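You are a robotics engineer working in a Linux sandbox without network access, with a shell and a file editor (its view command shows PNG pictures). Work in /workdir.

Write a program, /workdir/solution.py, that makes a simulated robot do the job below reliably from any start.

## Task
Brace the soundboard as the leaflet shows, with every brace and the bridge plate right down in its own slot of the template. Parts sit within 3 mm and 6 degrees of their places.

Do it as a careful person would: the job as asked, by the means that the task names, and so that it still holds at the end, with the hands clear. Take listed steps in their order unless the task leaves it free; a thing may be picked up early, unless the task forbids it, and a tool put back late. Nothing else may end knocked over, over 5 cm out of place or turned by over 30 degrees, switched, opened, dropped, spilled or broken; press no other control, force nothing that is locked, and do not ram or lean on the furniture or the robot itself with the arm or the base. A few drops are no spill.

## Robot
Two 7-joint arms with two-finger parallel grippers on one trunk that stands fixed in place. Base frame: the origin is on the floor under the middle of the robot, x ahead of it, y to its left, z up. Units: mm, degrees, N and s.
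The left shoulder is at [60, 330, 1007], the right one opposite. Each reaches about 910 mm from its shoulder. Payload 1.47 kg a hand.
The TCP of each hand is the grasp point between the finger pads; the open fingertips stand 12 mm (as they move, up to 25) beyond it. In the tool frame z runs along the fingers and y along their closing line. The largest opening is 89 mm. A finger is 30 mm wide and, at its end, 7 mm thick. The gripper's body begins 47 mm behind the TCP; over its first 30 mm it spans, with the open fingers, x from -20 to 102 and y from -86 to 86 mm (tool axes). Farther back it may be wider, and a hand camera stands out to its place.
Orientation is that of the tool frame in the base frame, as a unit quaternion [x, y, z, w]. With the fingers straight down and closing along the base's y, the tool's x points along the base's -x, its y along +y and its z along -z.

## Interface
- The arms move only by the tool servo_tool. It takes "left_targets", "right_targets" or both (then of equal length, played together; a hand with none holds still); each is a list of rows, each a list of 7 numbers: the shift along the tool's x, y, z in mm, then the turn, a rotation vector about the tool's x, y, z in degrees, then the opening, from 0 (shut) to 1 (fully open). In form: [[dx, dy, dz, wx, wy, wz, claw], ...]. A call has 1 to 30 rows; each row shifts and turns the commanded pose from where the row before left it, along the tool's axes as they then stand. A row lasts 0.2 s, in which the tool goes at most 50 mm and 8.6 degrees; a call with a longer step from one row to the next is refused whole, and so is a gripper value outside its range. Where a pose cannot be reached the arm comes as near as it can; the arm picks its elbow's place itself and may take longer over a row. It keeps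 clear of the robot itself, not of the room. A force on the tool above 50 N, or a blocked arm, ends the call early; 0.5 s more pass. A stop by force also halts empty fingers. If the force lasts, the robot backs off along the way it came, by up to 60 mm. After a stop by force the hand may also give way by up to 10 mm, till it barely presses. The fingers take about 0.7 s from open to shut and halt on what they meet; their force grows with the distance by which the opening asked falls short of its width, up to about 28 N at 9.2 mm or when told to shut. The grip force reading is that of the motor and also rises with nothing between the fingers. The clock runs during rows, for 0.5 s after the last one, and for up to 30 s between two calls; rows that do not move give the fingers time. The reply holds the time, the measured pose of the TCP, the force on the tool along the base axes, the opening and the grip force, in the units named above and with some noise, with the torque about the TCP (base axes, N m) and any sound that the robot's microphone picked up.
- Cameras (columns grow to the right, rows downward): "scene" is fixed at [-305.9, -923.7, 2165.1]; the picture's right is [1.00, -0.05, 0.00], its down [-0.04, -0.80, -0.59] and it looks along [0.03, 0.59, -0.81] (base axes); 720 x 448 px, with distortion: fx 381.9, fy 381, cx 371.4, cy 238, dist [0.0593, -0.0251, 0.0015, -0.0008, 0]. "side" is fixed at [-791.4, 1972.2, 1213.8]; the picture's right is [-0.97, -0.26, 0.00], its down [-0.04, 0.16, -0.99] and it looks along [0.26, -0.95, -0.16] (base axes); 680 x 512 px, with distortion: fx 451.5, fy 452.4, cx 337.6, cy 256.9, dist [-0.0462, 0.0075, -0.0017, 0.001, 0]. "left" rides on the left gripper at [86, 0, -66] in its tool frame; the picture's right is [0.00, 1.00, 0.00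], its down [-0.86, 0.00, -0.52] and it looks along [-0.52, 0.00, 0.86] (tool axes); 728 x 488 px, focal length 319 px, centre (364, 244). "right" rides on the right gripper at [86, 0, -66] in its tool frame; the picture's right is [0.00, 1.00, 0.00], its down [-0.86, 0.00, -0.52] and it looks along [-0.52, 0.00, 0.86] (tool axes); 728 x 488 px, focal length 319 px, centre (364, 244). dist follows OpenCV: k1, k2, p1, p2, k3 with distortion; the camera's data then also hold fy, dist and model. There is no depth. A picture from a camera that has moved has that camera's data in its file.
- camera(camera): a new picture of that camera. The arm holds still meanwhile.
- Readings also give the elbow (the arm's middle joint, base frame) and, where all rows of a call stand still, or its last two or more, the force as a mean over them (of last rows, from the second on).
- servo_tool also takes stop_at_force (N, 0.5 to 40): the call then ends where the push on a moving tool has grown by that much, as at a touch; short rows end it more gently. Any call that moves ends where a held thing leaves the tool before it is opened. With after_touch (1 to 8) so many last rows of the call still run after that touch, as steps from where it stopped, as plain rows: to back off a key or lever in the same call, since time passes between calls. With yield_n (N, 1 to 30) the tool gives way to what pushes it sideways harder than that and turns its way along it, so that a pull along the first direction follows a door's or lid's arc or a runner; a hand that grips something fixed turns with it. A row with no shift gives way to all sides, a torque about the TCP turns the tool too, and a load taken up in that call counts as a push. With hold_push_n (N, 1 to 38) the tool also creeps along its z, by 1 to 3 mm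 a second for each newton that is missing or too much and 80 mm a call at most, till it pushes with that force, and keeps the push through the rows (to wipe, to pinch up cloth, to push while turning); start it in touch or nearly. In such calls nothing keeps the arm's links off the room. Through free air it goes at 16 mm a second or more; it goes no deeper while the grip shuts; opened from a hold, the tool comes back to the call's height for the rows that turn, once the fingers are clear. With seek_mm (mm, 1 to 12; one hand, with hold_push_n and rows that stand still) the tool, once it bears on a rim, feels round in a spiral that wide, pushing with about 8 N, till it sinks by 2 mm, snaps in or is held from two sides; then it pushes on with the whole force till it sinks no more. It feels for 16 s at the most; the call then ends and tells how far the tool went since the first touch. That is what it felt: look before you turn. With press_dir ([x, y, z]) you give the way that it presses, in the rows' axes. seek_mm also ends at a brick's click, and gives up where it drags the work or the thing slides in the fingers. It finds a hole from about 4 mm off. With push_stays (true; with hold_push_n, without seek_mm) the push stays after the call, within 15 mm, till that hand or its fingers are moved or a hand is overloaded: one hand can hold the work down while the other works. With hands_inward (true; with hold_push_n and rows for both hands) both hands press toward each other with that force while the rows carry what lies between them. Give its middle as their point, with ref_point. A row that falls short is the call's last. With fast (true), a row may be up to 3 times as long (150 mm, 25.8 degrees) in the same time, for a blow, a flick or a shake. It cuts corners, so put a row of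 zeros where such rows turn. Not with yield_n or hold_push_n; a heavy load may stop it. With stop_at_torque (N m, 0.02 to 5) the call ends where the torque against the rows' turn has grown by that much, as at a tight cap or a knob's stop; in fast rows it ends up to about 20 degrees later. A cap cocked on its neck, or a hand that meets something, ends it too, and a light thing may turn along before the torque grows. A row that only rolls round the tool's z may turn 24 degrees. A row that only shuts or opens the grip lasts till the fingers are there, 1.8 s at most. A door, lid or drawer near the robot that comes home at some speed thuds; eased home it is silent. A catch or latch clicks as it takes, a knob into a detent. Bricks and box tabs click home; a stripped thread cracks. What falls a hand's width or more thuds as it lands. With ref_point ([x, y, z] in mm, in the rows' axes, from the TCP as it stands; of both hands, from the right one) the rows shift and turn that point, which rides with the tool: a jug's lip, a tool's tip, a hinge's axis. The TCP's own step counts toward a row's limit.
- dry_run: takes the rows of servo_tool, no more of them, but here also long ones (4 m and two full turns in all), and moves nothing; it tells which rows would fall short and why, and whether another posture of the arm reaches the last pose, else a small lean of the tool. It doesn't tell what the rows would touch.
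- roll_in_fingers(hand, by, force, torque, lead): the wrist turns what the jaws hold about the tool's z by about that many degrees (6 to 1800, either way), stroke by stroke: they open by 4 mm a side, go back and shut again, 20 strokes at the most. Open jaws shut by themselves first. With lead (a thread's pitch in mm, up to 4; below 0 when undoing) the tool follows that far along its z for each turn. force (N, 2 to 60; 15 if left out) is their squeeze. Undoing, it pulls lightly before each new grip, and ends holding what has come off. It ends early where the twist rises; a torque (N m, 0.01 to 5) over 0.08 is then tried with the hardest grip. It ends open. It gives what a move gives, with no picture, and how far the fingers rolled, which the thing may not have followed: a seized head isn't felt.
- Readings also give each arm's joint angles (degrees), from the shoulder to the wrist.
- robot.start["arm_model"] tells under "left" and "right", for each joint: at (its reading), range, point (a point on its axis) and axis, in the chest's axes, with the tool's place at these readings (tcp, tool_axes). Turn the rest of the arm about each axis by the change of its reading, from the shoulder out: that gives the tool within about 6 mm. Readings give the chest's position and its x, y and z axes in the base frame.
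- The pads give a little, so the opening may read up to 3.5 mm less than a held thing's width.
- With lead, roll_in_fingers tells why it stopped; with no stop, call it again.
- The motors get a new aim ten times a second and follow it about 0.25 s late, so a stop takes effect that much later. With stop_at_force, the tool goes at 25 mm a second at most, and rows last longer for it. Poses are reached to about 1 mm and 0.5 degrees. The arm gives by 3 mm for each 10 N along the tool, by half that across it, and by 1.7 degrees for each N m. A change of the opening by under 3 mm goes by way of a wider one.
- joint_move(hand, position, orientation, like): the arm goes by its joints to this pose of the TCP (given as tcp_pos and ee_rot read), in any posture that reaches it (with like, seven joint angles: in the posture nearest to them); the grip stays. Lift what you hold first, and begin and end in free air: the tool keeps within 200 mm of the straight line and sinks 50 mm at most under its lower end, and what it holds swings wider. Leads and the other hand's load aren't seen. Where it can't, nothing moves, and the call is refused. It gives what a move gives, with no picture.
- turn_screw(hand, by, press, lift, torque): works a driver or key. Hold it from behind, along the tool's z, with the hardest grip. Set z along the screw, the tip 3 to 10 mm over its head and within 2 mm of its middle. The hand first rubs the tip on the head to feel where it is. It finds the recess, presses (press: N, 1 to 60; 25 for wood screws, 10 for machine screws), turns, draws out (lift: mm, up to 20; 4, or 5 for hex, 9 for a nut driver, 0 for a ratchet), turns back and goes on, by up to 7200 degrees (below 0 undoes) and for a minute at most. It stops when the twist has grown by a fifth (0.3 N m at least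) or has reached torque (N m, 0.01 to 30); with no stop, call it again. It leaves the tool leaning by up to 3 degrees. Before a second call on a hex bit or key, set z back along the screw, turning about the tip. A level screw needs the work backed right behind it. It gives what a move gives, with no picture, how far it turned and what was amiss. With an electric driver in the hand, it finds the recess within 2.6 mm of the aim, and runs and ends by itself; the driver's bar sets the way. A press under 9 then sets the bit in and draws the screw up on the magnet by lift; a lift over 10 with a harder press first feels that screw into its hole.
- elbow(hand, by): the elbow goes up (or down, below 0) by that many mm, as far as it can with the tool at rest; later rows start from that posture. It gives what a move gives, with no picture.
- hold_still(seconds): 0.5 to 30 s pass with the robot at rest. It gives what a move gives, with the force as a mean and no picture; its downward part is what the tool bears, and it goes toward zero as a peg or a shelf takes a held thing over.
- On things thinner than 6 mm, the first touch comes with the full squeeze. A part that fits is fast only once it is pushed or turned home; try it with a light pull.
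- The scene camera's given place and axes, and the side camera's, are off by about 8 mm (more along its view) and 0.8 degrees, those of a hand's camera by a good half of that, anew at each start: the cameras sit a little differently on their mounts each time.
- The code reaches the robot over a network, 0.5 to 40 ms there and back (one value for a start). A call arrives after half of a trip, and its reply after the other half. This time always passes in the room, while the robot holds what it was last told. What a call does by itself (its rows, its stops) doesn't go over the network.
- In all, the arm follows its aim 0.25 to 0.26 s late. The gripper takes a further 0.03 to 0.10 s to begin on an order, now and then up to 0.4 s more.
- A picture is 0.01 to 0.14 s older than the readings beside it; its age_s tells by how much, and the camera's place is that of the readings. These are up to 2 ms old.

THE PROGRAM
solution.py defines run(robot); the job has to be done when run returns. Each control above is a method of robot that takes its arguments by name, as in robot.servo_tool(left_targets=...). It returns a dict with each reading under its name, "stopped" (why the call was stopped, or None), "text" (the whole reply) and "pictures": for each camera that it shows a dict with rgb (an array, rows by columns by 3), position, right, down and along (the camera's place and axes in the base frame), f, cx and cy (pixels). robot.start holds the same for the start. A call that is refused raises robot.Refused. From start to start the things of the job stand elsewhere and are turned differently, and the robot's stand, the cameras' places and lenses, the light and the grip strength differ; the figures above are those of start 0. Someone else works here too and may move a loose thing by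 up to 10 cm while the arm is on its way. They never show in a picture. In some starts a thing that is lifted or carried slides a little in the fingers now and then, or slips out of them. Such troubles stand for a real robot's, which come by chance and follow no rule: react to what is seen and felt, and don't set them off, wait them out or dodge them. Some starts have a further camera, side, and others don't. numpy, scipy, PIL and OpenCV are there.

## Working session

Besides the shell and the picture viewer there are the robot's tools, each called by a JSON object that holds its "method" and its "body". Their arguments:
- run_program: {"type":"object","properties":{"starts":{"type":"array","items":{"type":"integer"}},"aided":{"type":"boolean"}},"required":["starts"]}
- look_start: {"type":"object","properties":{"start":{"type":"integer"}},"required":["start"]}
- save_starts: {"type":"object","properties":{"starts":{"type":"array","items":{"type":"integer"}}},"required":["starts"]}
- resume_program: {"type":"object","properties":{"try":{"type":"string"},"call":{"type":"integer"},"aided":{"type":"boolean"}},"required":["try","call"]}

Start 0 reads:
time_s: 0.0
left_tcp_pos: [424.3, 184.7, 1059.8]
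left_ee_rot: [0.0, 1.0, 0.0, 0.0]
left_force: [-0.5, -0.3, 0.5]
left_ft_torque: [0.01, 0.04, -0.01]
left_gripper_width: 88.9
left_grasp_force: 0.1
left_joint angles: [38.9, -17.5, -14.6, 119.0, -4.5, 78.1, -154.2]
left_elbow: [33.9, 367.1, 1302.7]
right_tcp_pos: [374.0, -116.1, 1079.3]
right_ee_rot: [0.0, 1.0, 0.0, 0.0]
right_force: [0.0, -0.5, -0.2]
right_ft_torque: [-0.01, 0.0, 0.01]
right_gripper_width: 89.0
right_grasp_force: 0.0
right_joint angles: [61.5, -21.0, -22.2, 117.7, -7.9, 82.0, -138.3]
right_elbow: [48.0, -390.7, 1298.7]
chest position: [0.1, 0.0, 1007.1]
chest axes: [[1.0, 0.0, 0.0], [0.0, 1.0, 0.0], [0.0, 0.0, 1.0]]
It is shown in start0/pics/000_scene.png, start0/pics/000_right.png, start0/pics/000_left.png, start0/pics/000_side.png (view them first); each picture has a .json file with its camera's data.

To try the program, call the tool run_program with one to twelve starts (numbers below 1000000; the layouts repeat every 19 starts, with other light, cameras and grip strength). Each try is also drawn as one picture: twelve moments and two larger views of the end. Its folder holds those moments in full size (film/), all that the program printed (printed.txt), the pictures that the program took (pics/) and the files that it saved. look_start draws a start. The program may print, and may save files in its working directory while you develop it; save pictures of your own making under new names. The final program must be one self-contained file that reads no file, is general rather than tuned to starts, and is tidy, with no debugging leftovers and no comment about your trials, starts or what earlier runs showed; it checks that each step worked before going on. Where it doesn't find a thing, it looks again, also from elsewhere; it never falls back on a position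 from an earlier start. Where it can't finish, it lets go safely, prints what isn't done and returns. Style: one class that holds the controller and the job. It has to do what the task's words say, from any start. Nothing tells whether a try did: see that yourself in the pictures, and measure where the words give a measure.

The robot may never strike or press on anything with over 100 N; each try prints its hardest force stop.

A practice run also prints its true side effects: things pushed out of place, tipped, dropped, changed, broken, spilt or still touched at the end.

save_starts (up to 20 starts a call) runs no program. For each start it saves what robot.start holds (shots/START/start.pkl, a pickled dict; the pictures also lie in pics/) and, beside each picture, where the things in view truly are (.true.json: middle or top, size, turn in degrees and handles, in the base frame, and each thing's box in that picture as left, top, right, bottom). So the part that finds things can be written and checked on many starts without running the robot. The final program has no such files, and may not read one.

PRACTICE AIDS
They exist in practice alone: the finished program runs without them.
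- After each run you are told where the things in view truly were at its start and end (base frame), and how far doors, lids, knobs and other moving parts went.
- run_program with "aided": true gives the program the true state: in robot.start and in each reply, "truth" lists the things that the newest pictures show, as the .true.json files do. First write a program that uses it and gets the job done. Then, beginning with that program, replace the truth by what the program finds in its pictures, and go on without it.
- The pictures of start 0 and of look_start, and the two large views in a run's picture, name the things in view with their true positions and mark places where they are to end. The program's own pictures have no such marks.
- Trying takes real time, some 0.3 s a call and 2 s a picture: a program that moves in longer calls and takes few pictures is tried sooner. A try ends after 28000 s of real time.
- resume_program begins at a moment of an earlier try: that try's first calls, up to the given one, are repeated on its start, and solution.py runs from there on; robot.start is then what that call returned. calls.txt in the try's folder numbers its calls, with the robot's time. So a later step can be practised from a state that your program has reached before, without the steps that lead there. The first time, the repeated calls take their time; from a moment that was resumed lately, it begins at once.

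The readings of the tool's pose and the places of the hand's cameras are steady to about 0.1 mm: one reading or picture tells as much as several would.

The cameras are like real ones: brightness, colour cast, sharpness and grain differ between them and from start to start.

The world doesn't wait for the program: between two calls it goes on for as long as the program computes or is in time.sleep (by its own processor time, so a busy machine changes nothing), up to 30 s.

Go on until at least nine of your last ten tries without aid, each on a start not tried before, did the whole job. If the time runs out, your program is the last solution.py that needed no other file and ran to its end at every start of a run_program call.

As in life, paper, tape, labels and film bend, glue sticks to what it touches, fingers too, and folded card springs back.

```bash
cd /workdir; ls -laR . | head -50; for f in start0/pics/*.json; do echo $f; cat $f; echo; done; nproc; free -g; python3 -c "import cv2, scipy, numpy; print(cv2.__version__, scipy.__version__, numpy.__version__)"
```

```text
.:
total 16
drwxr-xr-x  4 agent agent 4096 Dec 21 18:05 .
drwxr-xr-x 22 root  root  4096 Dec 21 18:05 ..
drwxr-xr-x  2 agent agent 4096 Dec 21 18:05 pics
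drwxr-xr-x  3 agent agent 4096 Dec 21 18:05 start0

./pics:
total 8
drwxr-xr-x 2 agent agent 4096 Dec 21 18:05 .
drwxr-xr-x 4 agent agent 4096 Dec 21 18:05 ..

./start0:
total 12
drwxr-xr-x 3 agent agent 4096 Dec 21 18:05 .
drwxr-xr-x 4 agent agent 4096 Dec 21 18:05 ..
drwxr-xr-x 2 agent agent 4096 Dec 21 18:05 pics

./start0/pics:
total 2072
drwxr-xr-x 2 agent agent   4096 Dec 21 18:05 .
drwxr-xr-x 3 agent agent   4096 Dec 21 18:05 ..
-rw-r--r-- 1 agent agent    194 Jan  1  1970 000_left.json
-rw-r--r-- 1 agent agent 511184 Jan  1  1970 000_left.png
-rw-r--r-- 1 agent agent    195 Jan  1  1970 000_right.json
-rw-r--r-- 1 agent agent 585676 Jan  1  1970 000_right.png
-rw-r--r-- 1 agent agent    276 Jan  1  1970 000_scene.json
-rw-r--r-- 1 agent agent 528412 Jan  1  1970 000_scene.png
-rw-r--r-- 1 agent agent    276 Jan  1  1970 000_side.json
-rw-r--r-- 1 agent agent 463500 Jan  1  1970 000_side.png
start0/pics/000_left.json
{"position": [338.3, 185.2, 1127.3], "right": [-0.0005, 1.0, -0.0005], "down": [0.8563, 0.0007, 0.5165], "along": [0.5165, -0.0002, -0.8563], "f": 319.1, "cx": 364.0, "cy": 244.0, "age_s": 0.05}
start0/pics/000_right.json
{"position": [287.0, -115.8, 1145.8], "right": [-0.0005, 1.0, -0.0005], "down": [0.8563, 0.0007, 0.5165], "along": [0.5165, -0.0002, -0.8563], "f": 319.1, "cx": 364.0, "cy": 244.0, "age_s": 0.05}
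start0/pics/000_scene.json
{"position": [-305.9, -923.7, 2165.1], "right": [0.9987, -0.0515, 0.0], "down": [-0.0414, -0.8039, -0.5933], "along": [0.0305, 0.5926, -0.805], "f": 381.9, "cx": 371.4, "cy": 238.0, "fy": 381.0, "dist": [0.0593, -0.0251, 0.0015, -0.0008, 0], "model": "radial", "age_s": 0.087}
start0/pics/000_side.json
{"position": [-791.4, 1972.2, 1213.8], "right": [-0.9657, -0.2597, 0.0], "down": [-0.0424, 0.1576, -0.9866], "along": [0.2562, -0.9527, -0.1632], "f": 451.5, "cx": 337.6, "cy": 256.9, "fy": 452.4, "dist": [-0.0462, 0.0075, -0.0017, 0.001, 0], "model": "radial", "age_s": 0.06}
2
               total        used        free      shared  buff/cache   available
Mem:               3           0           3           0           0           3
Swap:              0           0           0
4.12.0 1.16.1 2.3.5
```

View /workdir/start0/pics/000_scene.png

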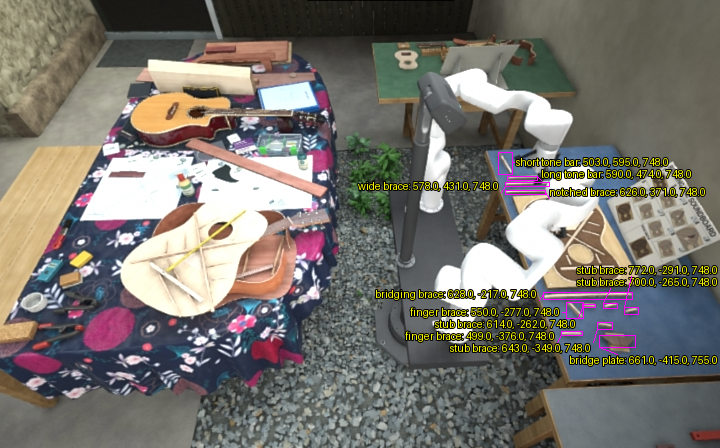

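View /workdir/start0/pics/000_right.png

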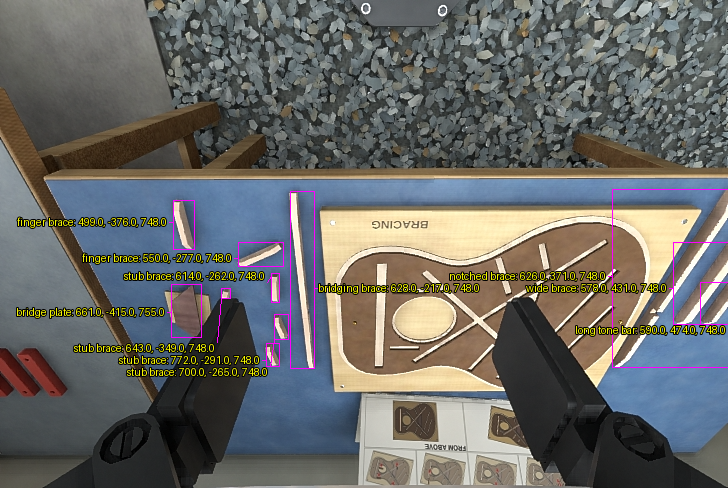

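View /workdir/start0/pics/000_left.png

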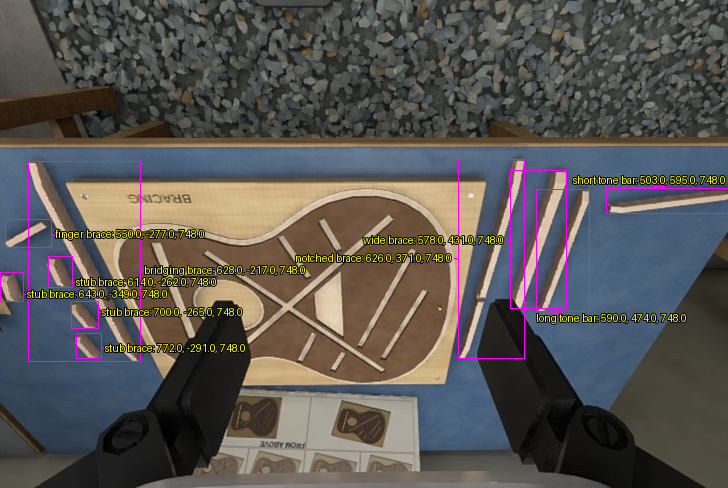

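View /workdir/start0/pics/000_side.png

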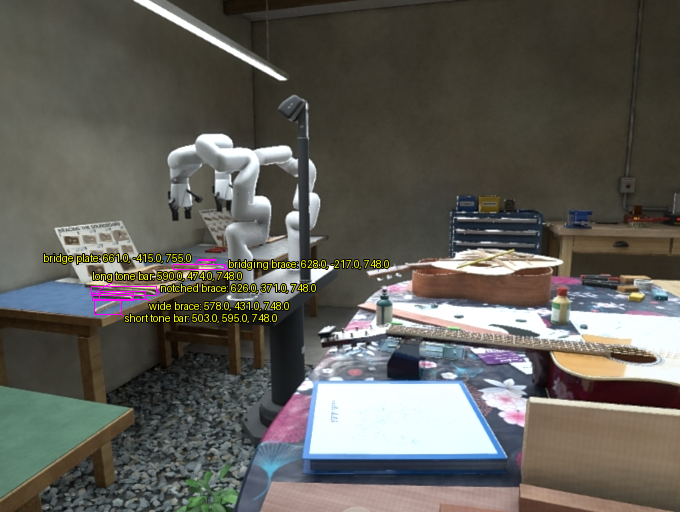

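{"method": "save_starts", "body": {"starts": [0,1,2,3,4,5,6,7,8,9,10,11,12,13,14,15,16,17,18]}}

```text
shots/0: start.pkl, pics/000_scene.true.json, pics/000_right.true.json, pics/000_left.true.json, pics/000_side.true.json
shots/1: start.pkl, pics/000_scene.true.json, pics/000_right.true.json, pics/000_left.true.json, pics/000_side.true.json
shots/2: start.pkl, pics/000_scene.true.json, pics/000_right.true.json, pics/000_left.true.json, pics/000_side.true.json
shots/3: start.pkl, pics/000_scene.true.json, pics/000_right.true.json, pics/000_left.true.json, pics/000_side.true.json
shots/4: start.pkl, pics/000_scene.true.json, pics/000_right.true.json, pics/000_left.true.json, pics/000_side.true.json
shots/5: start.pkl, pics/000_scene.true.json, pics/000_right.true.json, pics/000_left.true.json, pics/000_side.true.json
shots/6: start.pkl, pics/000_scene.true.json, pics/000_right.true.json, pics/000_left.true.json, pics/000_side.true.json
shots/7: start.pkl, pics/000_scene.true.json, pics/000_right.true.json, pics/000_left.true.json, pics/000_side.true.json
shots/8: start.pkl, pics/000_scene.true.json, pics/000_right.true.json, pics/000_left.true.json, pics/000_side.true.json
shots/9: start.pkl, pics/000_scene.true.json, pics/000_right.true.json, pics/000_left.true.json, pics/000_side.true.json
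shots/10: start.pkl, pics/000_scene.true.json, pics/000_right.true.json, pics/000_left.true.json, pics/000_side.true.json
shots/11: start.pkl, pics/000_scene.true.json, pics/000_right.true.json, pics/000_left.true.json, pics/000_side.true.json
shots/12: start.pkl, pics/000_scene.true.json, pics/000_right.true.json, pics/000_left.true.json, pics/000_side.true.json
shots/13: start.pkl, pics/000_scene.true.json, pics/000_right.true.json, pics/000_left.true.json, pics/000_side.true.json
shots/14: start.pkl, pics/000_scene.true.json, pics/000_right.true.json, pics/000_left.true.json, pics/000_side.true.json
shots/15: start.pkl, pics/000_scene.true.json, pics/000_right.true.json, pics/000_left.true.json, pics/000_side.true.json
shots/16: start.pkl, pics/000_scene.true.json, pics/000_right.true.json, pics/000_left.true.json, pics/000_side.true.json
shots/17: start.pkl, pics/000_scene.true.json, pics/000_right.true.json, pics/000_left.true.json, pics/000_side.true.json
shots/18: start.pkl, pics/000_scene.true.json, pics/000_right.true.json, pics/000_left.true.json, pics/000_side.true.json
```

```bash
cd /workdir; ls -R shots/0; cat shots/0/pics/000_scene.true.json; echo; python3 -c "
import pickle
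d=pickle.load(open('shots/0/start.pkl','rb'))
for k,v in d.items():
    if k=='pictures':
        for c,p in v.items(): print(c,{kk:(vv if kk!='rgb' else vv.shape) for kk,vv in p.items()})
    else: print(k,':',v)
"
```

```text
shots/0:
pics
start.pkl

shots/0/pics:
000_left.json
000_left.png
000_left.true.json
000_right.json
000_right.png
000_right.true.json
000_scene.json
000_scene.png
000_scene.true.json
000_side.json
000_side.png
000_side.true.json
{"time_s": 0.0, "things": [{"name": "notched brace", "centre": [626.0, 371.0, 748.0], "size": [356.0, 9.0, 17.0], "yaw": -2.0, "tilt": 0, "foot_top_z": [740.0, 757.0], "box": [505, 190, 545, 194]}, {"name": "bridging brace", "centre": [628.0, -217.0, 748.0], "size": [356.0, 9.0, 17.0], "yaw": -1.0, "tilt": 0, "foot_top_z": [740.0, 757.0], "box": [543, 292, 632, 299]}, {"name": "wide brace", "centre": [578.0, 431.0, 748.0], "size": [230.0, 13.0, 16.0], "yaw": -1.0, "tilt": 0, "foot_top_z": [740.0, 756.0], "box": [505, 182, 549, 186]}, {"name": "long tone bar", "centre": [590.0, 474.0, 748.0], "size": [205.0, 8.0, 16.0], "yaw": 0.0, "tilt": 0, "foot_top_z": [740.0, 756.0], "box": [507, 176, 537, 180]}, {"name": "short tone bar", "centre": [503.0, 595.0, 748.0], "size": [160.0, 8.0, 16.0], "yaw": -82.0, "tilt": 0, "foot_top_z": [740.0, 756.0], "box": [498, 152, 512, 174]}, {"name": "finger brace", "centre": [550.0, -277.0, 748.0], "size": [74.0, 8.0, 16.0], "yaw": -64.0, "tilt": 0, "foot_top_z": [740.0, 756.0], "box": [566, 302, 583, 318]}, {"name": "stub brace", "centre": [614.0, -262.0, 748.0], "size": [50.0, 8.0, 16.0], "yaw": -6.0, "tilt": 0, "foot_top_z": [740.0, 756.0], "box": [582, 304, 595, 307]}, {"name": "stub brace", "centre": [700.0, -265.0, 748.0], "size": [50.0, 8.0, 16.0], "yaw": 10.0, "tilt": 0, "foot_top_z":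 [740.0, 756.0], "box": [603, 303, 617, 308]}, {"name": "finger brace", "centre": [499.0, -376.0, 748.0], "size": [74.0, 8.0, 16.0], "yaw": -3.0, "tilt": 0, "foot_top_z": [740.0, 756.0], "box": [561, 331, 582, 335]}, {"name": "stub brace", "centre": [643.0, -349.0, 748.0], "size": [50.0, 8.0, 16.0], "yaw": -16.0, "tilt": 0, "foot_top_z": [740.0, 756.0], "box": [597, 322, 612, 329]}, {"name": "stub brace", "centre": [772.0, -291.0, 748.0], "size": [50.0, 8.0, 16.0], "yaw": 10.0, "tilt": 0, "foot_top_z": [740.0, 756.0], "box": [624, 307, 638, 314]}, {"name": "bridge plate", "centre": [661.0, -415.0, 755.0], "size": [40.0, 132.0, 3.0], "yaw": -98.0, "tilt": 0, "foot_top_z": [754.0, 757.0], "box": [599, 335, 635, 347]}]}
stopped : None
text : time_s: 0.0
left_tcp_pos: [424.3, 184.7, 1059.8]
left_ee_rot: [0.0, 1.0, 0.0, 0.0]
left_force: [-0.5, -0.3, 0.5]
left_ft_torque: [0.01, 0.04, -0.01]
left_gripper_width: 88.9
left_grasp_force: 0.1
left_joint angles: [38.9, -17.5, -14.6, 119.0, -4.5, 78.1, -154.2]
left_elbow: [33.9, 367.1, 1302.7]
right_tcp_pos: [374.0, -116.1, 1079.3]
right_ee_rot: [0.0, 1.0, 0.0, 0.0]
right_force: [0.0, -0.5, -0.2]
right_ft_torque: [-0.01, 0.0, 0.01]
right_gripper_width: 89.0
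right_grasp_force: 0.0
right_joint angles: [61.5, -21.0, -22.2, 117.7, -7.9, 82.0, -138.3]
right_elbow: [48.0, -390.7, 1298.7]
chest position: [0.1, 0.0, 1007.1]
chest axes: [[1.0, 0.0, 0.0], [0.0, 1.0, 0.0], [0.0, 0.0, 1.0]]
time_s : 0.0
left_tcp_pos : [424.3, 184.7, 1059.8]
left_ee_rot : [0.0, 1.0, 0.0, 0.0]
left_force : [-0.5, -0.3, 0.5]
left_ft_torque : [0.01, 0.04, -0.01]
left_gripper_width : 88.9
left_grasp_force : 0.1
left_joint angles : [38.9, -17.5, -14.6, 119.0, -4.5, 78.1, -154.2]
left_elbow : [33.9, 367.1, 1302.7]
right_tcp_pos : [374.0, -116.1, 1079.3]
right_ee_rot : [0.0, 1.0, 0.0, 0.0]
right_force : [0.0, -0.5, -0.2]
right_ft_torque : [-0.01, 0.0, 0.01]
right_gripper_width : 89.0
right_grasp_force : 0.0
right_joint angles : [61.5, -21.0, -22.2, 117.7, -7.9, 82.0, -138.3]
right_elbow : [48.0, -390.7, 1298.7]
chest position : [0.1, 0.0, 1007.1]
chest axes : [[1.0, 0.0, 0.0], [0.0, 1.0, 0.0], [0.0, 0.0, 1.0]]
scene {'position': array([-305.9, -923.7, 2165.1]), 'right': array([ 0.9987, -0.0515,  0.    ]), 'down': array([-0.0414, -0.8039, -0.5933]), 'along': array([ 0.0305,  0.5926, -0.805 ]), 'f': 381.9, 'cx': 371.4, 'cy': 238.0, 'fy': 381.0, 'dist': array([ 0.0593, -0.0251,  0.0015, -0.0008,  0.    ]), 'model': 'radial', 'age_s': 0.087, 'rgb': (448, 720, 3)}
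right {'position': array([ 287. , -115.8, 1145.8]), 'right': array([-5.e-04,  1.e+00, -5.e-04]), 'down': array([8.563e-01, 7.000e-04, 5.165e-01]), 'along': array([ 5.165e-01, -2.000e-04, -8.563e-01]), 'f': 319.1, 'cx': 364.0, 'cy': 244.0, 'age_s': 0.05, 'rgb': (488, 728, 3)}
left {'position': array([ 338.3,  185.2, 1127.3]), 'right': array([-5.e-04,  1.e+00, -5.e-04]), 'down': array([8.563e-01, 7.000e-04, 5.165e-01]), 'along': array([ 5.165e-01, -2.000e-04, -8.563e-01]), 'f': 319.1, 'cx': 364.0, 'cy': 244.0, 'age_s': 0.05, 'rgb': (488, 728, 3)}
side {'position': array([-791.4, 1972.2, 1213.8]), 'right': array([-0.9657, -0.2597,  0.    ]), 'down': array([-0.0424,  0.1576, -0.9866]), 'along': array([ 0.2562, -0.9527, -0.1632]), 'f': 451.5, 'cx': 337.6, 'cy': 256.9, 'fy': 452.4, 'dist': array([-0.0462,  0.0075, -0.0017,  0.001 ,  0.    ]), 'model': 'radial', 'age_s': 0.06, 'rgb': (512, 680, 3)}
arm_model : {'left': {'at': [38.89, -17.54, -14.64, 118.97, -4.46, 78.07, -154.17], 'range': [[-175.0, 175.0], [-116.0, 118.0], [-175.0, 175.0], [-3.0, 181.0], [-175.0, 175.0], [-95.0, 178.0], [-175.0, 175.0]], 'point': [[60.0, 330.0, 0.0], [60.0, 330.0, 0.0], [-8.7, 385.4, 279.4], [37.3, 365.3, 294.7], [355.9, 217.8, 299.5], [355.9, 217.8, 299.5], [424.3, 184.7, 202.5]], 'axis': [[0.0, 0.0, -1.0], [0.6278, 0.7783, 0.0], [0.2345, -0.1892, -0.9535], [0.4199, 0.9044, -0.0762], [-0.8806, 0.4263, 0.2068], [0.4357, 0.9001, 0.0], [0.0001, 0.0, 1.0]], 'slides': [False, False, False, False, False, False, False], 'tcp': [424.3, 184.7, 52.7], 'tool_axes': [[-1.0, -0.0001, 0.0001], [-0.0001, 1.0, 0.0], [-0.0001, 0.0, -1.0]]}, 'right': {'at': [61.52, -21.0, -22.24, 117.67, -7.87, 81.96, -138.26], 'range': [[-175.0, 175.0], [-116.0, 118.0], [-175.0, 175.0], [-3.0, 181.0], [-175.0, 175.0], [-95.0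, 178.0], [-175.0, 175.0]], 'point': [[60.0, -330.0, 0.0], [60.0, -330.0, 0.0], [9.9, -422.3, 273.5], [49.0, -391.9, 291.0], [317.2, -166.9, 319.1], [317.2, -166.9, 319.1], [373.9, -116.3, 222.1]], 'axis': [[0.0, 0.0, 1.0], [-0.879, 0.4768, 0.0], [-0.1708, -0.315, 0.9336], [-0.6451, 0.7519, 0.1356], [0.7389, 0.6592, -0.1399], [-0.6657, 0.7462, 0.0], [0.0, 0.0, -1.0]], 'slides': [False, False, False, False, False, False, False], 'tcp': [373.9, -116.3, 72.3], 'tool_axes': [[-1.0, 0.0, 0.0], [0.0, 1.0, 0.0], [0.0, 0.0, -1.0]]}}
```

```bash
cd /workdir; python3 -c "
import json,glob,pickle
for s in range(19):
    T={}
    for f in sorted(glob.glob(f'shots/{s}/pics/*.true.json')):
        for t in json.load(open(f))['things']:
            T[(t['name'],tuple(t['centre']))]=t
    d=pickle.load(open(f'shots/{s}/start.pkl','rb'))
    print('---',s,list(d['pictures']),d['left_tcp_pos'],d['right_tcp_pos'],d['chest position'],d['left_ee_rot'],d['right_ee_rot'])
    for k,t in sorted(T.items()): print('  ',t['name'],t['centre'],t['size'],t['yaw'],t['tilt'],t['foot_top_z'],{k:v for k,v in t.items() if k not in ('name','centre','size','yaw','tilt','foot_top_z','box')} or '')
"
```

```text
--- 0 ['scene', 'right', 'left', 'side'] [424.3, 184.7, 1059.8] [374.0, -116.1, 1079.3] [0.1, 0.0, 1007.1] [0.0, 1.0, 0.0, 0.0] [0.0, 1.0, 0.0, 0.0]
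   bridge plate [661.0, -415.0, 755.0] [40.0, 132.0, 3.0] -98.0 0 [754.0, 757.0] 
   bridging brace [628.0, -217.0, 748.0] [356.0, 9.0, 17.0] -1.0 0 [740.0, 757.0] 
   finger brace [499.0, -376.0, 748.0] [74.0, 8.0, 16.0] -3.0 0 [740.0, 756.0] 
   finger brace [550.0, -277.0, 748.0] [74.0, 8.0, 16.0] -64.0 0 [740.0, 756.0] 
   long tone bar [590.0, 474.0, 748.0] [205.0, 8.0, 16.0] 0.0 0 [740.0, 756.0] 
   notched brace [626.0, 371.0, 748.0] [356.0, 9.0, 17.0] -2.0 0 [740.0, 757.0] 
   short tone bar [503.0, 595.0, 748.0] [160.0, 8.0, 16.0] -82.0 0 [740.0, 756.0] 
   stub brace [614.0, -262.0, 748.0] [50.0, 8.0, 16.0] -6.0 0 [740.0, 756.0] 
   stub brace [643.0, -349.0, 748.0] [50.0, 8.0, 16.0] -16.0 0 [740.0, 756.0] 
   stub brace [700.0, -265.0, 748.0] [50.0, 8.0, 16.0] 10.0 0 [740.0, 756.0] 
   stub brace [772.0, -291.0, 748.0] [50.0, 8.0, 16.0] 10.0 0 [740.0, 756.0] 
   wide brace [578.0, 431.0, 748.0] [230.0, 13.0, 16.0] -1.0 0 [740.0, 756.0] 
--- 1 ['scene', 'right', 'left', 'side'] [403.4, 226.9, 1054.1] [419.1, -196.4, 1050.3] [-0.0, 0.4, 1007.1] [0.0, 1.0, 0.0, 0.0] [0.0, 1.0, 0.0, 0.001]
   bridge plate [525.0, -427.0, 755.0] [40.0, 132.0, 3.0] -69.0 0 [754.0, 757.0] 
   bridging brace [619.0, -262.0, 748.0] [356.0, 9.0, 17.0] -1.0 0 [740.0, 757.0] 
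   finger brace [442.0, -327.0, 748.0] [74.0, 8.0, 16.0] -10.0 0 [740.0, 756.0] 
   finger brace [452.0, -360.0, 748.0] [74.0, 8.0, 16.0] -4.0 0 [740.0, 756.0] 
   long tone bar [637.0, 446.0, 748.0] [205.0, 8.0, 16.0] -3.0 0 [740.0, 756.0] 
   notched brace [589.0, 314.0, 748.0] [356.0, 9.0, 17.0] -1.0 0 [740.0, 757.0] 
   plate rest [525.0, -427.0, 747.0] [70.0, 70.0, 14.0] -69.0 0 [740.0, 754.0] 
   short tone bar [643.0, 555.0, 748.0] [160.0, 8.0, 16.0] -145.0 0 [740.0, 756.0] 
   stub brace [559.0, -353.0, 748.0] [50.0, 8.0, 16.0] -12.0 0 [740.0, 756.0] 
   stub brace [576.0, -301.0, 748.0] [50.0, 8.0, 16.0] 5.0 0 [740.0, 756.0] 
   stub brace [683.0, -394.0, 748.0] [50.0, 8.0, 16.0] 5.0 0 [740.0, 756.0] 
   stub brace [723.0, -296.0, 748.0] [50.0, 8.0, 16.0] -6.0 0 [740.0, 756.0] 
   wide brace [541.0, 371.0, 748.0] [230.0, 13.0, 16.0] 2.0 0 [740.0, 756.0] 
--- 2 ['scene', 'right', 'left', 'side'] [441.8, 137.4, 1062.3] [429.9, -171.4, 1040.3] [0.2, 0.0, 1007.1] [0.0, 1.0, 0.0, 0.0] [0.0, 1.0, 0.0, 0.0]
   bridge plate [699.0, -490.0, 755.0] [40.0, 132.0, 3.0] -98.0 0 [754.0, 757.0] 
   bridging brace [638.0, -308.0, 748.0] [356.0, 9.0, 17.0] 3.0 0 [740.0, 757.0] 
   finger brace [476.0, -455.0, 748.0] [74.0, 8.0, 16.0] 101.0 0 [740.0, 756.0] 
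   finger brace [491.0, -375.0, 748.0] [74.0, 8.0, 16.0] 3.0 0 [740.0, 756.0] 
   long tone bar [590.0, 361.0, 748.0] [205.0, 8.0, 16.0] -4.0 0 [740.0, 756.0] 
   notched brace [639.0, 282.0, 748.0] [356.0, 9.0, 17.0] -2.0 0 [740.0, 757.0] 
   short tone bar [546.0, 473.0, 748.0] [160.0, 8.0, 16.0] -179.0 0 [740.0, 756.0] 
   stub brace [583.0, -446.0, 748.0] [50.0, 8.0, 16.0] -19.0 0 [740.0, 756.0] 
   stub brace [595.0, -375.0, 748.0] [50.0, 8.0, 16.0] 6.0 0 [740.0, 756.0] 
   stub brace [696.0, -366.0, 748.0] [50.0, 8.0, 16.0] 20.0 0 [740.0, 756.0] 
   stub brace [790.0, -433.0, 748.0] [50.0, 8.0, 16.0] -14.0 0 [740.0, 756.0] 
   wide brace [626.0, 320.0, 748.0] [230.0, 13.0, 16.0] 2.0 0 [740.0, 756.0] 
--- 3 ['scene', 'right', 'left', 'side'] [426.6, 179.2, 1031.8] [431.2, -168.5, 1002.1] [0.1, 0.1, 1006.9] [0.0, 1.0, 0.0, 0.0] [0.0, 1.0, 0.0, 0.0]
   bridge plate [625.0, -454.0, 755.0] [40.0, 132.0, 3.0] -71.0 0 [754.0, 757.0] 
   bridging brace [701.0, -271.0, 748.0] [356.0, 9.0, 17.0] -1.0 0 [740.0, 757.0] 
   finger brace [438.0, -292.0, 748.0] [74.0, 8.0, 16.0] -25.0 0 [740.0, 756.0] 
   finger brace [476.0, -356.0, 748.0] [74.0, 8.0, 16.0] 159.0 0 [740.0, 756.0] 
   long tone bar [764.0, 436.0, 748.0] [205.0, 8.0, 16.0] 14.0 0 [740.0, 756.0] 
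   notched brace [613.0, 335.0, 748.0] [356.0, 9.0, 17.0] 4.0 0 [740.0, 757.0] 
   plate rest [625.0, -454.0, 747.0] [70.0, 70.0, 14.0] -71.0 0 [740.0, 754.0] 
   short tone bar [607.0, 558.0, 748.0] [160.0, 8.0, 16.0] -92.0 0 [740.0, 756.0] 
   stub brace [560.0, -309.0, 748.0] [50.0, 8.0, 16.0] -9.0 0 [740.0, 756.0] 
   stub brace [565.0, -360.0, 748.0] [50.0, 8.0, 16.0] 10.0 0 [740.0, 756.0] 
   stub brace [647.0, -315.0, 748.0] [50.0, 8.0, 16.0] 22.0 0 [740.0, 756.0] 
   stub brace [675.0, -357.0, 748.0] [50.0, 8.0, 16.0] 12.0 0 [740.0, 756.0] 
   wide brace [548.0, 376.0, 748.0] [230.0, 13.0, 16.0] -1.0 0 [740.0, 756.0] 
--- 4 ['scene', 'right', 'left', 'side'] [426.5, 179.7, 1051.3] [365.2, -141.5, 1078.0] [-0.0, 0.0, 1007.0] [0.0, 1.0, 0.0, 0.0] [0.0, 1.0, 0.0, 0.0]
   bridge plate [625.0, -531.0, 755.0] [40.0, 132.0, 3.0] -54.0 0 [754.0, 757.0] 
   bridging brace [677.0, -323.0, 748.0] [356.0, 9.0, 17.0] 2.0 0 [740.0, 757.0] 
   finger brace [450.0, -367.0, 748.0] [74.0, 8.0, 16.0] 6.0 0 [740.0, 756.0] 
   finger brace [479.0, -422.0, 748.0] [74.0, 8.0, 16.0] -6.0 0 [740.0, 756.0] 
   long tone bar [605.0, 501.0, 748.0] [205.0, 8.0, 16.0] 174.0 0 [740.0, 756.0] 
   notched brace [577.0, 288.0, 748.0] [356.0, 9.0, 17.0] -178.0 0 [740.0, 757.0] 
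   short tone bar [507.0, 402.0, 748.0] [160.0, 8.0, 16.0] 169.0 0 [740.0, 756.0] 
   stub brace [534.0, -358.0, 748.0] [50.0, 8.0, 16.0] 3.0 0 [740.0, 756.0] 
   stub brace [614.0, -378.0, 748.0] [50.0, 8.0, 16.0] -14.0 0 [740.0, 756.0] 
   stub brace [656.0, -448.0, 748.0] [50.0, 8.0, 16.0] 1.0 0 [740.0, 756.0] 
   stub brace [761.0, -402.0, 748.0] [50.0, 8.0, 16.0] -22.0 0 [740.0, 756.0] 
   wide brace [536.0, 323.0, 748.0] [230.0, 13.0, 16.0] -2.0 0 [740.0, 756.0] 
--- 5 ['scene', 'right', 'left', 'side'] [377.9, 102.2, 1081.3] [314.0, -639.5, 1044.5] [-0.0, 0.1, 1007.1] [0.0, 1.0, 0.0, 0.0] [0.0, 1.0, 0.0, 0.0]
   bridge plate [701.0, -576.0, 755.0] [40.0, 132.0, 3.0] -111.0 0 [754.0, 757.0] 
   bridging brace [710.0, -368.0, 748.0] [356.0, 9.0, 17.0] 0.0 0 [740.0, 757.0] 
   finger brace [493.0, -491.0, 748.0] [74.0, 8.0, 16.0] -29.0 0 [740.0, 756.0] 
   finger brace [505.0, -427.0, 748.0] [74.0, 8.0, 16.0] -9.0 0 [740.0, 756.0] 
   long tone bar [657.0, 357.0, 748.0] [205.0, 8.0, 16.0] -8.0 0 [740.0, 756.0] 
   notched brace [652.0, 219.0, 748.0] [356.0, 9.0, 17.0] -176.0 0 [740.0, 757.0] 
   short tone bar [596.0, 464.0, 748.0] [160.0, 8.0, 16.0] 37.0 0 [740.0, 756.0] 
   stub brace [576.0, -499.0, 748.0] [50.0, 8.0, 16.0] -14.0 0 [740.0, 756.0] 
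   stub brace [631.0, -435.0, 748.0] [50.0, 8.0, 16.0] -4.0 0 [740.0, 756.0] 
   stub brace [776.0, -434.0, 748.0] [50.0, 8.0, 16.0] -39.0 0 [740.0, 756.0] 
   stub brace [784.0, -485.0, 748.0] [50.0, 8.0, 16.0] 13.0 0 [740.0, 756.0] 
   wide brace [598.0, 286.0, 748.0] [230.0, 13.0, 16.0] -177.0 0 [740.0, 756.0] 
--- 6 ['scene', 'right', 'left', 'side'] [417.3, 200.0, 1040.5] [484.7, -215.3, 998.2] [-0.1, 0.0, 1007.1] [0.0, 1.0, 0.0, 0.0] [0.0, 1.0, 0.0, 0.0]
   bridge plate [766.0, -510.0, 755.0] [40.0, 132.0, 3.0] -76.0 0 [754.0, 757.0] 
   bridging brace [680.0, -311.0, 748.0] [356.0, 9.0, 17.0] -2.0 0 [740.0, 757.0] 
   finger brace [503.0, -473.0, 748.0] [74.0, 8.0, 16.0] -164.0 0 [740.0, 756.0] 
   finger brace [524.0, -368.0, 748.0] [74.0, 8.0, 16.0] -47.0 0 [740.0, 756.0] 
   long tone bar [707.0, 399.0, 748.0] [205.0, 8.0, 16.0] -175.0 0 [740.0, 756.0] 
   notched brace [639.0, 271.0, 748.0] [356.0, 9.0, 17.0] 4.0 0 [740.0, 757.0] 
   short tone bar [685.0, 488.0, 748.0] [160.0, 8.0, 16.0] 39.0 0 [740.0, 756.0] 
   stub brace [594.0, -364.0, 748.0] [50.0, 8.0, 16.0] 4.0 0 [740.0, 756.0] 
   stub brace [622.0, -445.0, 748.0] [50.0, 8.0, 16.0] 11.0 0 [740.0, 756.0] 
   stub brace [750.0, -352.0, 748.0] [50.0, 8.0, 16.0] -10.0 0 [740.0, 756.0] 
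   stub brace [793.0, -396.0, 748.0] [50.0, 8.0, 16.0] 11.0 0 [740.0, 756.0] 
   wide brace [603.0, 329.0, 748.0] [230.0, 13.0, 16.0] 1.0 0 [740.0, 756.0] 
--- 7 ['scene', 'right', 'left', 'side'] [402.9, 227.6, 1034.7] [434.7, -159.2, 1067.7] [-0.0, 0.0, 1007.1] [0.0, 1.0, 0.0, 0.0] [0.0, 1.0, 0.0, 0.001]
   bridge plate [586.0, -415.0, 755.0] [40.0, 132.0, 3.0] -96.0 0 [754.0, 757.0] 
   bridging brace [632.0, -213.0, 748.0] [356.0, 9.0, 17.0] 1.0 0 [740.0, 757.0] 
   finger brace [468.0, -366.0, 748.0] [74.0, 8.0, 16.0] 71.0 0 [740.0, 756.0] 
   finger brace [543.0, -339.0, 748.0] [74.0, 8.0, 16.0] 4.0 0 [740.0, 756.0] 
   long tone bar [626.0, 494.0, 748.0] [205.0, 8.0, 16.0] 12.0 0 [740.0, 756.0] 
   notched brace [604.0, 386.0, 748.0] [356.0, 9.0, 17.0] -1.0 0 [740.0, 757.0] 
   plate rest [586.0, -415.0, 747.0] [70.0, 70.0, 14.0] -96.0 0 [740.0, 754.0] 
   short tone bar [504.0, 591.0, 748.0] [160.0, 8.0, 16.0] -16.0 0 [740.0, 756.0] 
   stub brace [487.0, -276.0, 748.0] [50.0, 8.0, 16.0] 26.0 0 [740.0, 756.0] 
   stub brace [577.0, -282.0, 748.0] [50.0, 8.0, 16.0] -23.0 0 [740.0, 756.0] 
   stub brace [682.0, -290.0, 748.0] [50.0, 8.0, 16.0] 11.0 0 [740.0, 756.0] 
   stub brace [766.0, -343.0, 748.0] [50.0, 8.0, 16.0] -73.0 0 [740.0, 756.0] 
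   wide brace [562.0, 440.0, 748.0] [230.0, 13.0, 16.0] -2.0 0 [740.0, 756.0] 
--- 8 ['scene', 'right', 'left', 'side'] [460.3, 47.8, 1000.1] [430.8, -369.2, 1078.0] [-0.2, 0.1, 1007.2] [0.0, 1.0, 0.0, 0.0] [0.0, 1.0, 0.0, 0.0]
   bridge plate [490.0, -575.0, 755.0] [40.0, 132.0, 3.0] -88.0 0 [754.0, 757.0] 
   bridging brace [656.0, -403.0, 748.0] [356.0, 9.0, 17.0] -1.0 0 [740.0, 757.0] 
   finger brace [406.0, -496.0, 748.0] [74.0, 8.0, 16.0] 25.0 0 [740.0, 756.0] 
   finger brace [509.0, -440.0, 748.0] [74.0, 8.0, 16.0] -2.0 0 [740.0, 756.0] 
   long tone bar [474.0, 256.0, 748.0] [205.0, 8.0, 16.0] 2.0 0 [740.0, 756.0] 
   notched brace [542.0, 175.0, 748.0] [356.0, 9.0, 17.0] -4.0 0 [740.0, 757.0] 
   plate rest [490.0, -575.0, 747.0] [70.0, 70.0, 14.0] -88.0 0 [740.0, 754.0] 
   short tone bar [550.0, 387.0, 748.0] [160.0, 8.0, 16.0] 117.0 0 [740.0, 756.0] 
   stub brace [434.0, -414.0, 748.0] [50.0, 8.0, 16.0] -3.0 0 [740.0, 756.0] 
   stub brace [525.0, -473.0, 748.0] [50.0, 8.0, 16.0] 8.0 0 [740.0, 756.0] 
   stub brace [635.0, -471.0, 748.0] [50.0, 8.0, 16.0] 11.0 0 [740.0, 756.0] 
   stub brace [650.0, -526.0, 748.0] [50.0, 8.0, 16.0] -32.0 0 [740.0, 756.0] 
   wide brace [495.0, 217.0, 748.0] [230.0, 13.0, 16.0] 0.0 0 [740.0, 756.0] 
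--- 9 ['scene', 'right', 'left', 'side'] [422.0, 189.9, 1031.2] [451.5, -666.4, 1033.6] [-0.1, 0.1, 1006.8] [0.0, 1.0, 0.0, 0.0] [0.0, 1.0, 0.0, 0.0]
   bridge plate [677.0, -458.0, 755.0] [40.0, 132.0, 3.0] -63.0 0 [754.0, 757.0] 
   bridging brace [730.0, -253.0, 748.0] [356.0, 9.0, 17.0] 0.0 0 [740.0, 757.0] 
   finger brace [503.0, -314.0, 748.0] [74.0, 8.0, 16.0] 15.0 0 [740.0, 756.0] 
   finger brace [525.0, -409.0, 748.0] [74.0, 8.0, 16.0] 121.0 0 [740.0, 756.0] 
   long tone bar [670.0, 433.0, 748.0] [205.0, 8.0, 16.0] 180.0 0 [740.0, 756.0] 
   notched brace [674.0, 331.0, 748.0] [356.0, 9.0, 17.0] 5.0 0 [740.0, 757.0] 
   plate rest [677.0, -458.0, 747.0] [70.0, 70.0, 14.0] -63.0 0 [740.0, 754.0] 
   short tone bar [614.0, 510.0, 748.0] [160.0, 8.0, 16.0] -147.0 0 [740.0, 756.0] 
   stub brace [598.0, -378.0, 748.0] [50.0, 8.0, 16.0] 21.0 0 [740.0, 756.0] 
   stub brace [629.0, -285.0, 748.0] [50.0, 8.0, 16.0] 11.0 0 [740.0, 756.0] 
   stub brace [696.0, -379.0, 748.0] [50.0, 8.0, 16.0] -5.0 0 [740.0, 756.0] 
   stub brace [734.0, -310.0, 748.0] [50.0, 8.0, 16.0] 15.0 0 [740.0, 756.0] 
   wide brace [569.0, 397.0, 748.0] [230.0, 13.0, 16.0] -1.0 0 [740.0, 756.0] 
--- 10 ['scene', 'right', 'left', 'side'] [455.9, 79.9, 1041.8] [414.1, -206.7, 1051.8] [0.0, 0.0, 1006.9] [0.0, 1.0, 0.0, 0.0] [0.0, 1.0, 0.0, 0.001]
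   bridge plate [610.0, -526.0, 755.0] [40.0, 132.0, 3.0] -94.0 0 [754.0, 757.0] 
   bridging brace [637.0, -377.0, 748.0] [356.0, 9.0, 17.0] 3.0 0 [740.0, 757.0] 
   finger brace [496.0, -455.0, 748.0] [74.0, 8.0, 16.0] 9.0 0 [740.0, 756.0] 
   finger brace [509.0, -419.0, 748.0] [74.0, 8.0, 16.0] 8.0 0 [740.0, 756.0] 
   long tone bar [573.0, 211.0, 748.0] [205.0, 8.0, 16.0] 1.0 0 [740.0, 756.0] 
   notched brace [731.0, 264.0, 748.0] [356.0, 9.0, 17.0] -2.0 0 [740.0, 757.0] 
   short tone bar [587.0, 480.0, 748.0] [160.0, 8.0, 16.0] -43.0 0 [740.0, 756.0] 
   stub brace [604.0, -422.0, 748.0] [50.0, 8.0, 16.0] 8.0 0 [740.0, 756.0] 
   stub brace [635.0, -457.0, 748.0] [50.0, 8.0, 16.0] 7.0 0 [740.0, 756.0] 
   stub brace [704.0, -475.0, 748.0] [50.0, 8.0, 16.0] 1.0 0 [740.0, 756.0] 
   stub brace [786.0, -430.0, 748.0] [50.0, 8.0, 16.0] 5.0 0 [740.0, 756.0] 
   wide brace [597.0, 349.0, 748.0] [230.0, 13.0, 16.0] 175.0 0 [740.0, 756.0] 
--- 11 ['scene', 'right', 'left', 'side'] [439.7, 144.0, 1026.4] [427.9, -176.3, 1012.0] [-0.1, 0.0, 1006.8] [0.0, 1.0, 0.0, 0.0] [0.0, 1.0, 0.0, 0.0]
   bridge plate [636.0, -490.0, 755.0] [40.0, 132.0, 3.0] -68.0 0 [754.0, 757.0] 
   bridging brace [691.0, -331.0, 748.0] [356.0, 9.0, 17.0] -2.0 0 [740.0, 757.0] 
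   finger brace [513.0, -409.0, 748.0] [74.0, 8.0, 16.0] -7.0 0 [740.0, 756.0] 
   finger brace [518.0, -372.0, 748.0] [74.0, 8.0, 16.0] 5.0 0 [740.0, 756.0] 
   long tone bar [550.0, 497.0, 748.0] [205.0, 8.0, 16.0] -150.0 0 [740.0, 756.0] 
   notched brace [657.0, 292.0, 748.0] [356.0, 9.0, 17.0] 0.0 0 [740.0, 757.0] 
   short tone bar [606.0, 384.0, 748.0] [160.0, 8.0, 16.0] 171.0 0 [740.0, 756.0] 
   stub brace [604.0, -405.0, 748.0] [50.0, 8.0, 16.0] 4.0 0 [740.0, 756.0] 
   stub brace [616.0, -376.0, 748.0] [50.0, 8.0, 16.0] -6.0 0 [740.0, 756.0] 
   stub brace [755.0, -368.0, 748.0] [50.0, 8.0, 16.0] 13.0 0 [740.0, 756.0] 
   stub brace [811.0, -417.0, 748.0] [50.0, 8.0, 16.0] 16.0 0 [740.0, 756.0] 
   wide brace [600.0, 326.0, 748.0] [230.0, 13.0, 16.0] 3.0 0 [740.0, 756.0] 
--- 12 ['scene', 'right', 'left', 'side'] [449.5, 109.7, 1034.1] [496.6, -322.5, 994.4] [0.0, -0.1, 1006.8] [0.0, 1.0, 0.0, 0.0] [0.0, 1.0, 0.0, 0.0]
   bridge plate [745.0, -588.0, 755.0] [40.0, 132.0, 3.0] -102.0 0 [754.0, 757.0] 
   bridging brace [657.0, -402.0, 748.0] [356.0, 9.0, 17.0] 0.0 0 [740.0, 757.0] 
   finger brace [516.0, -453.0, 748.0] [74.0, 8.0, 16.0] -9.0 0 [740.0, 756.0] 
   finger brace [595.0, -561.0, 748.0] [74.0, 8.0, 16.0] 13.0 0 [740.0, 756.0] 
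   long tone bar [720.0, 274.0, 748.0] [205.0, 8.0, 16.0] 3.0 0 [740.0, 756.0] 
   notched brace [743.0, 167.0, 748.0] [356.0, 9.0, 17.0] 1.0 0 [740.0, 757.0] 
   plate rest [745.0, -588.0, 747.0] [70.0, 70.0, 14.0] -102.0 0 [740.0, 754.0] 
   short tone bar [590.0, 364.0, 748.0] [160.0, 8.0, 16.0] 152.0 0 [740.0, 756.0] 
   stub brace [617.0, -478.0, 748.0] [50.0, 8.0, 16.0] 5.0 0 [740.0, 756.0] 
   stub brace [694.0, -472.0, 748.0] [50.0, 8.0, 16.0] 17.0 0 [740.0, 756.0] 
   stub brace [764.0, -476.0, 748.0] [50.0, 8.0, 16.0] -20.0 0 [740.0, 756.0] 
   stub brace [831.0, -475.0, 748.0] [50.0, 8.0, 16.0] 25.0 0 [740.0, 756.0] 
   wide brace [590.0, 217.0, 748.0] [230.0, 13.0, 16.0] -1.0 0 [740.0, 756.0] 
--- 13 ['scene', 'right', 'left', 'side'] [380.5, 92.7, 1077.6] [421.5, -191.3, 1064.6] [0.1, -0.0, 1007.0] [0.0, 1.0, 0.0, 0.0] [0.0, 1.0, 0.0, 0.001]
   bridge plate [459.0, -537.0, 755.0] [40.0, 132.0, 3.0] -52.0 0 [754.0, 757.0] 
   bridging brace [467.0, -377.0, 748.0] [356.0, 9.0, 17.0] 3.0 0 [740.0, 757.0] 
   finger brace [286.0, -422.0, 748.0] [74.0, 8.0, 16.0] 11.0 0 [740.0, 756.0] 
   finger brace [296.0, -523.0, 748.0] [74.0, 8.0, 16.0] 18.0 0 [740.0, 756.0] 
   long tone bar [390.0, 471.0, 748.0] [205.0, 8.0, 16.0] 17.0 0 [740.0, 756.0] 
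   notched brace [424.0, 217.0, 748.0] [356.0, 9.0, 17.0] 1.0 0 [740.0, 757.0] 
   short tone bar [494.0, 350.0, 748.0] [160.0, 8.0, 16.0] 159.0 0 [740.0, 756.0] 
   stub brace [367.0, -431.0, 748.0] [50.0, 8.0, 16.0] 0.0 0 [740.0, 756.0] 
   stub brace [440.0, -424.0, 748.0] [50.0, 8.0, 16.0] -30.0 0 [740.0, 756.0] 
   stub brace [450.0, -460.0, 748.0] [50.0, 8.0, 16.0] 0.0 0 [740.0, 756.0] 
   stub brace [545.0, -442.0, 748.0] [50.0, 8.0, 16.0] 2.0 0 [740.0, 756.0] 
   wide brace [445.0, 260.0, 748.0] [230.0, 13.0, 16.0] -4.0 0 [740.0, 756.0] 
--- 14 ['scene', 'right', 'left', 'side'] [426.3, 180.0, 1001.3] [421.8, -190.9, 1037.0] [0.0, -0.0, 1006.9] [0.0, 1.0, 0.0, 0.0] [0.0, 1.0, 0.0, 0.0]
   bridge plate [609.0, -533.0, 755.0] [40.0, 132.0, 3.0] -81.0 0 [754.0, 757.0] 
   bridging brace [670.0, -377.0, 748.0] [356.0, 9.0, 17.0] 2.0 0 [740.0, 757.0] 
   finger brace [475.0, -488.0, 748.0] [74.0, 8.0, 16.0] -86.0 0 [740.0, 756.0] 
   finger brace [534.0, -407.0, 748.0] [74.0, 8.0, 16.0] -1.0 0 [740.0, 756.0] 
   long tone bar [548.0, 468.0, 748.0] [205.0, 8.0, 16.0] -35.0 0 [740.0, 756.0] 
   notched brace [683.0, 233.0, 748.0] [356.0, 9.0, 17.0] 0.0 0 [740.0, 757.0] 
   short tone bar [539.0, 371.0, 748.0] [160.0, 8.0, 16.0] -179.0 0 [740.0, 756.0] 
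   stub brace [557.0, -464.0, 748.0] [50.0, 8.0, 16.0] 6.0 0 [740.0, 756.0] 
   stub brace [634.0, -431.0, 748.0] [50.0, 8.0, 16.0] 5.0 0 [740.0, 756.0] 
   stub brace [709.0, -472.0, 748.0] [50.0, 8.0, 16.0] -25.0 0 [740.0, 756.0] 
   stub brace [732.0, -425.0, 748.0] [50.0, 8.0, 16.0] -17.0 0 [740.0, 756.0] 
   wide brace [624.0, 319.0, 748.0] [230.0, 13.0, 16.0] 8.0 0 [740.0, 756.0] 
--- 15 ['scene', 'right', 'left', 'side'] [447.5, 117.6, 1005.3] [410.6, -213.7, 1038.0] [-0.0, -0.0, 1007.0] [0.0, 1.0, 0.0, 0.0] [0.0, 1.0, 0.0, 0.001]
   bridge plate [659.0, -572.0, 755.0] [40.0, 132.0, 3.0] -63.0 0 [754.0, 757.0] 
   bridging brace [643.0, -366.0, 748.0] [356.0, 9.0, 17.0] -5.0 0 [740.0, 757.0] 
   finger brace [515.0, -415.0, 748.0] [74.0, 8.0, 16.0] 0.0 0 [740.0, 756.0] 
   finger brace [520.0, -508.0, 748.0] [74.0, 8.0, 16.0] 52.0 0 [740.0, 756.0] 
   long tone bar [710.0, 365.0, 748.0] [205.0, 8.0, 16.0] 158.0 0 [740.0, 756.0] 
   notched brace [696.0, 215.0, 748.0] [356.0, 9.0, 17.0] 177.0 0 [740.0, 757.0] 
   short tone bar [574.0, 394.0, 748.0] [160.0, 8.0, 16.0] 89.0 0 [740.0, 756.0] 
   stub brace [617.0, -415.0, 748.0] [50.0, 8.0, 16.0] 2.0 0 [740.0, 756.0] 
   stub brace [634.0, -456.0, 748.0] [50.0, 8.0, 16.0] 25.0 0 [740.0, 756.0] 
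   stub brace [765.0, -489.0, 748.0] [50.0, 8.0, 16.0] -14.0 0 [740.0, 756.0] 
   stub brace [772.0, -437.0, 748.0] [50.0, 8.0, 16.0] 6.0 0 [740.0, 756.0] 
   wide brace [573.0, 265.0, 748.0] [230.0, 13.0, 16.0] -1.0 0 [740.0, 756.0] 
--- 16 ['scene', 'right', 'left', 'side'] [416.3, 202.7, 1068.7] [366.5, -137.7, 1086.7] [0.2, -0.0, 1006.9] [0.0, 1.0, 0.0, 0.0] [0.0, 1.0, 0.0, 0.0]
   bridge plate [553.0, -423.0, 755.0] [40.0, 132.0, 3.0] -91.0 0 [754.0, 757.0] 
   bridging brace [611.0, -268.0, 748.0] [356.0, 9.0, 17.0] -5.0 0 [740.0, 757.0] 
   finger brace [461.0, -334.0, 748.0] [74.0, 8.0, 16.0] 4.0 0 [740.0, 756.0] 
   finger brace [465.0, -377.0, 748.0] [74.0, 8.0, 16.0] 1.0 0 [740.0, 756.0] 
   long tone bar [530.0, 420.0, 748.0] [205.0, 8.0, 16.0] 0.0 0 [740.0, 756.0] 
   notched brace [612.0, 332.0, 748.0] [356.0, 9.0, 17.0] 3.0 0 [740.0, 757.0] 
   short tone bar [623.0, 511.0, 748.0] [160.0, 8.0, 16.0] 57.0 0 [740.0, 756.0] 
   stub brace [566.0, -327.0, 748.0] [50.0, 8.0, 16.0] -1.0 0 [740.0, 756.0] 
   stub brace [570.0, -363.0, 748.0] [50.0, 8.0, 16.0] 7.0 0 [740.0, 756.0] 
   stub brace [664.0, -401.0, 748.0] [50.0, 8.0, 16.0] 27.0 0 [740.0, 756.0] 
   stub brace [670.0, -322.0, 748.0] [50.0, 8.0, 16.0] -4.0 0 [740.0, 756.0] 
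   wide brace [535.0, 387.0, 748.0] [230.0, 13.0, 16.0] 1.0 0 [740.0, 756.0] 
--- 17 ['scene', 'right', 'left', 'side'] [437.9, 149.8, 1057.9] [302.6, -648.5, 1020.8] [-0.0, 0.0, 1006.7] [0.0, 1.0, 0.0, 0.0] [0.0, 1.0, 0.0, 0.0]
   bridge plate [624.0, -594.0, 755.0] [40.0, 132.0, 3.0] -96.0 0 [754.0, 757.0] 
   bridging brace [645.0, -406.0, 748.0] [356.0, 9.0, 17.0] 0.0 0 [740.0, 757.0] 
   finger brace [467.0, -536.0, 748.0] [74.0, 8.0, 16.0] -117.0 0 [740.0, 756.0] 
   finger brace [529.0, -434.0, 748.0] [74.0, 8.0, 16.0] 3.0 0 [740.0, 756.0] 
   long tone bar [619.0, 405.0, 748.0] [205.0, 8.0, 16.0] 15.0 0 [740.0, 756.0] 
   notched brace [621.0, 176.0, 748.0] [356.0, 9.0, 17.0] 5.0 0 [740.0, 757.0] 
   plate rest [624.0, -594.0, 747.0] [70.0, 70.0, 14.0] -96.0 0 [740.0, 754.0] 
   short tone bar [534.0, 320.0, 748.0] [160.0, 8.0, 16.0] 4.0 0 [740.0, 756.0] 
   stub brace [480.0, -473.0, 748.0] [50.0, 8.0, 16.0] -4.0 0 [740.0, 756.0] 
   stub brace [552.0, -484.0, 748.0] [50.0, 8.0, 16.0] 6.0 0 [740.0, 756.0] 
   stub brace [672.0, -514.0, 748.0] [50.0, 8.0, 16.0] -21.0 0 [740.0, 756.0] 
   stub brace [682.0, -467.0, 748.0] [50.0, 8.0, 16.0] 25.0 0 [740.0, 756.0] 
   wide brace [656.0, 245.0, 748.0] [230.0, 13.0, 16.0] -7.0 0 [740.0, 756.0] 
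--- 18 ['scene', 'right', 'left', 'side'] [442.1, 137.0, 1049.4] [562.6, -349.5, 1014.5] [0.0, -0.1, 1007.0] [0.0, 1.0, 0.0, 0.0] [0.001, 1.0, 0.0, 0.001]
   bridge plate [505.0, -551.0, 755.0] [40.0, 132.0, 3.0] -85.0 0 [754.0, 757.0] 
   bridging brace [631.0, -379.0, 748.0] [356.0, 9.0, 17.0] 3.0 0 [740.0, 757.0] 
   finger brace [475.0, -486.0, 748.0] [74.0, 8.0, 16.0] 178.0 0 [740.0, 756.0] 
   finger brace [479.0, -441.0, 748.0] [74.0, 8.0, 16.0] 15.0 0 [740.0, 756.0] 
   long tone bar [723.0, 307.0, 748.0] [205.0, 8.0, 16.0] -180.0 0 [740.0, 756.0] 
   notched brace [666.0, 239.0, 748.0] [356.0, 9.0, 17.0] -3.0 0 [740.0, 757.0] 
   plate rest [505.0, -551.0, 747.0] [70.0, 70.0, 14.0] -85.0 0 [740.0, 754.0] 
   short tone bar [611.0, 414.0, 748.0] [160.0, 8.0, 16.0] -175.0 0 [740.0, 756.0] 
   stub brace [565.0, -455.0, 748.0] [50.0, 8.0, 16.0] -9.0 0 [740.0, 756.0] 
   stub brace [569.0, -419.0, 748.0] [50.0, 8.0, 16.0] 7.0 0 [740.0, 756.0] 
   stub brace [650.0, -415.0, 748.0] [50.0, 8.0, 16.0] 0.0 0 [740.0, 756.0] 
   stub brace [754.0, -417.0, 748.0] [50.0, 8.0, 16.0] -176.0 0 [740.0, 756.0] 
   wide brace [540.0, 275.0, 748.0] [230.0, 13.0, 16.0] 0.0 0 [740.0, 756.0] 
```

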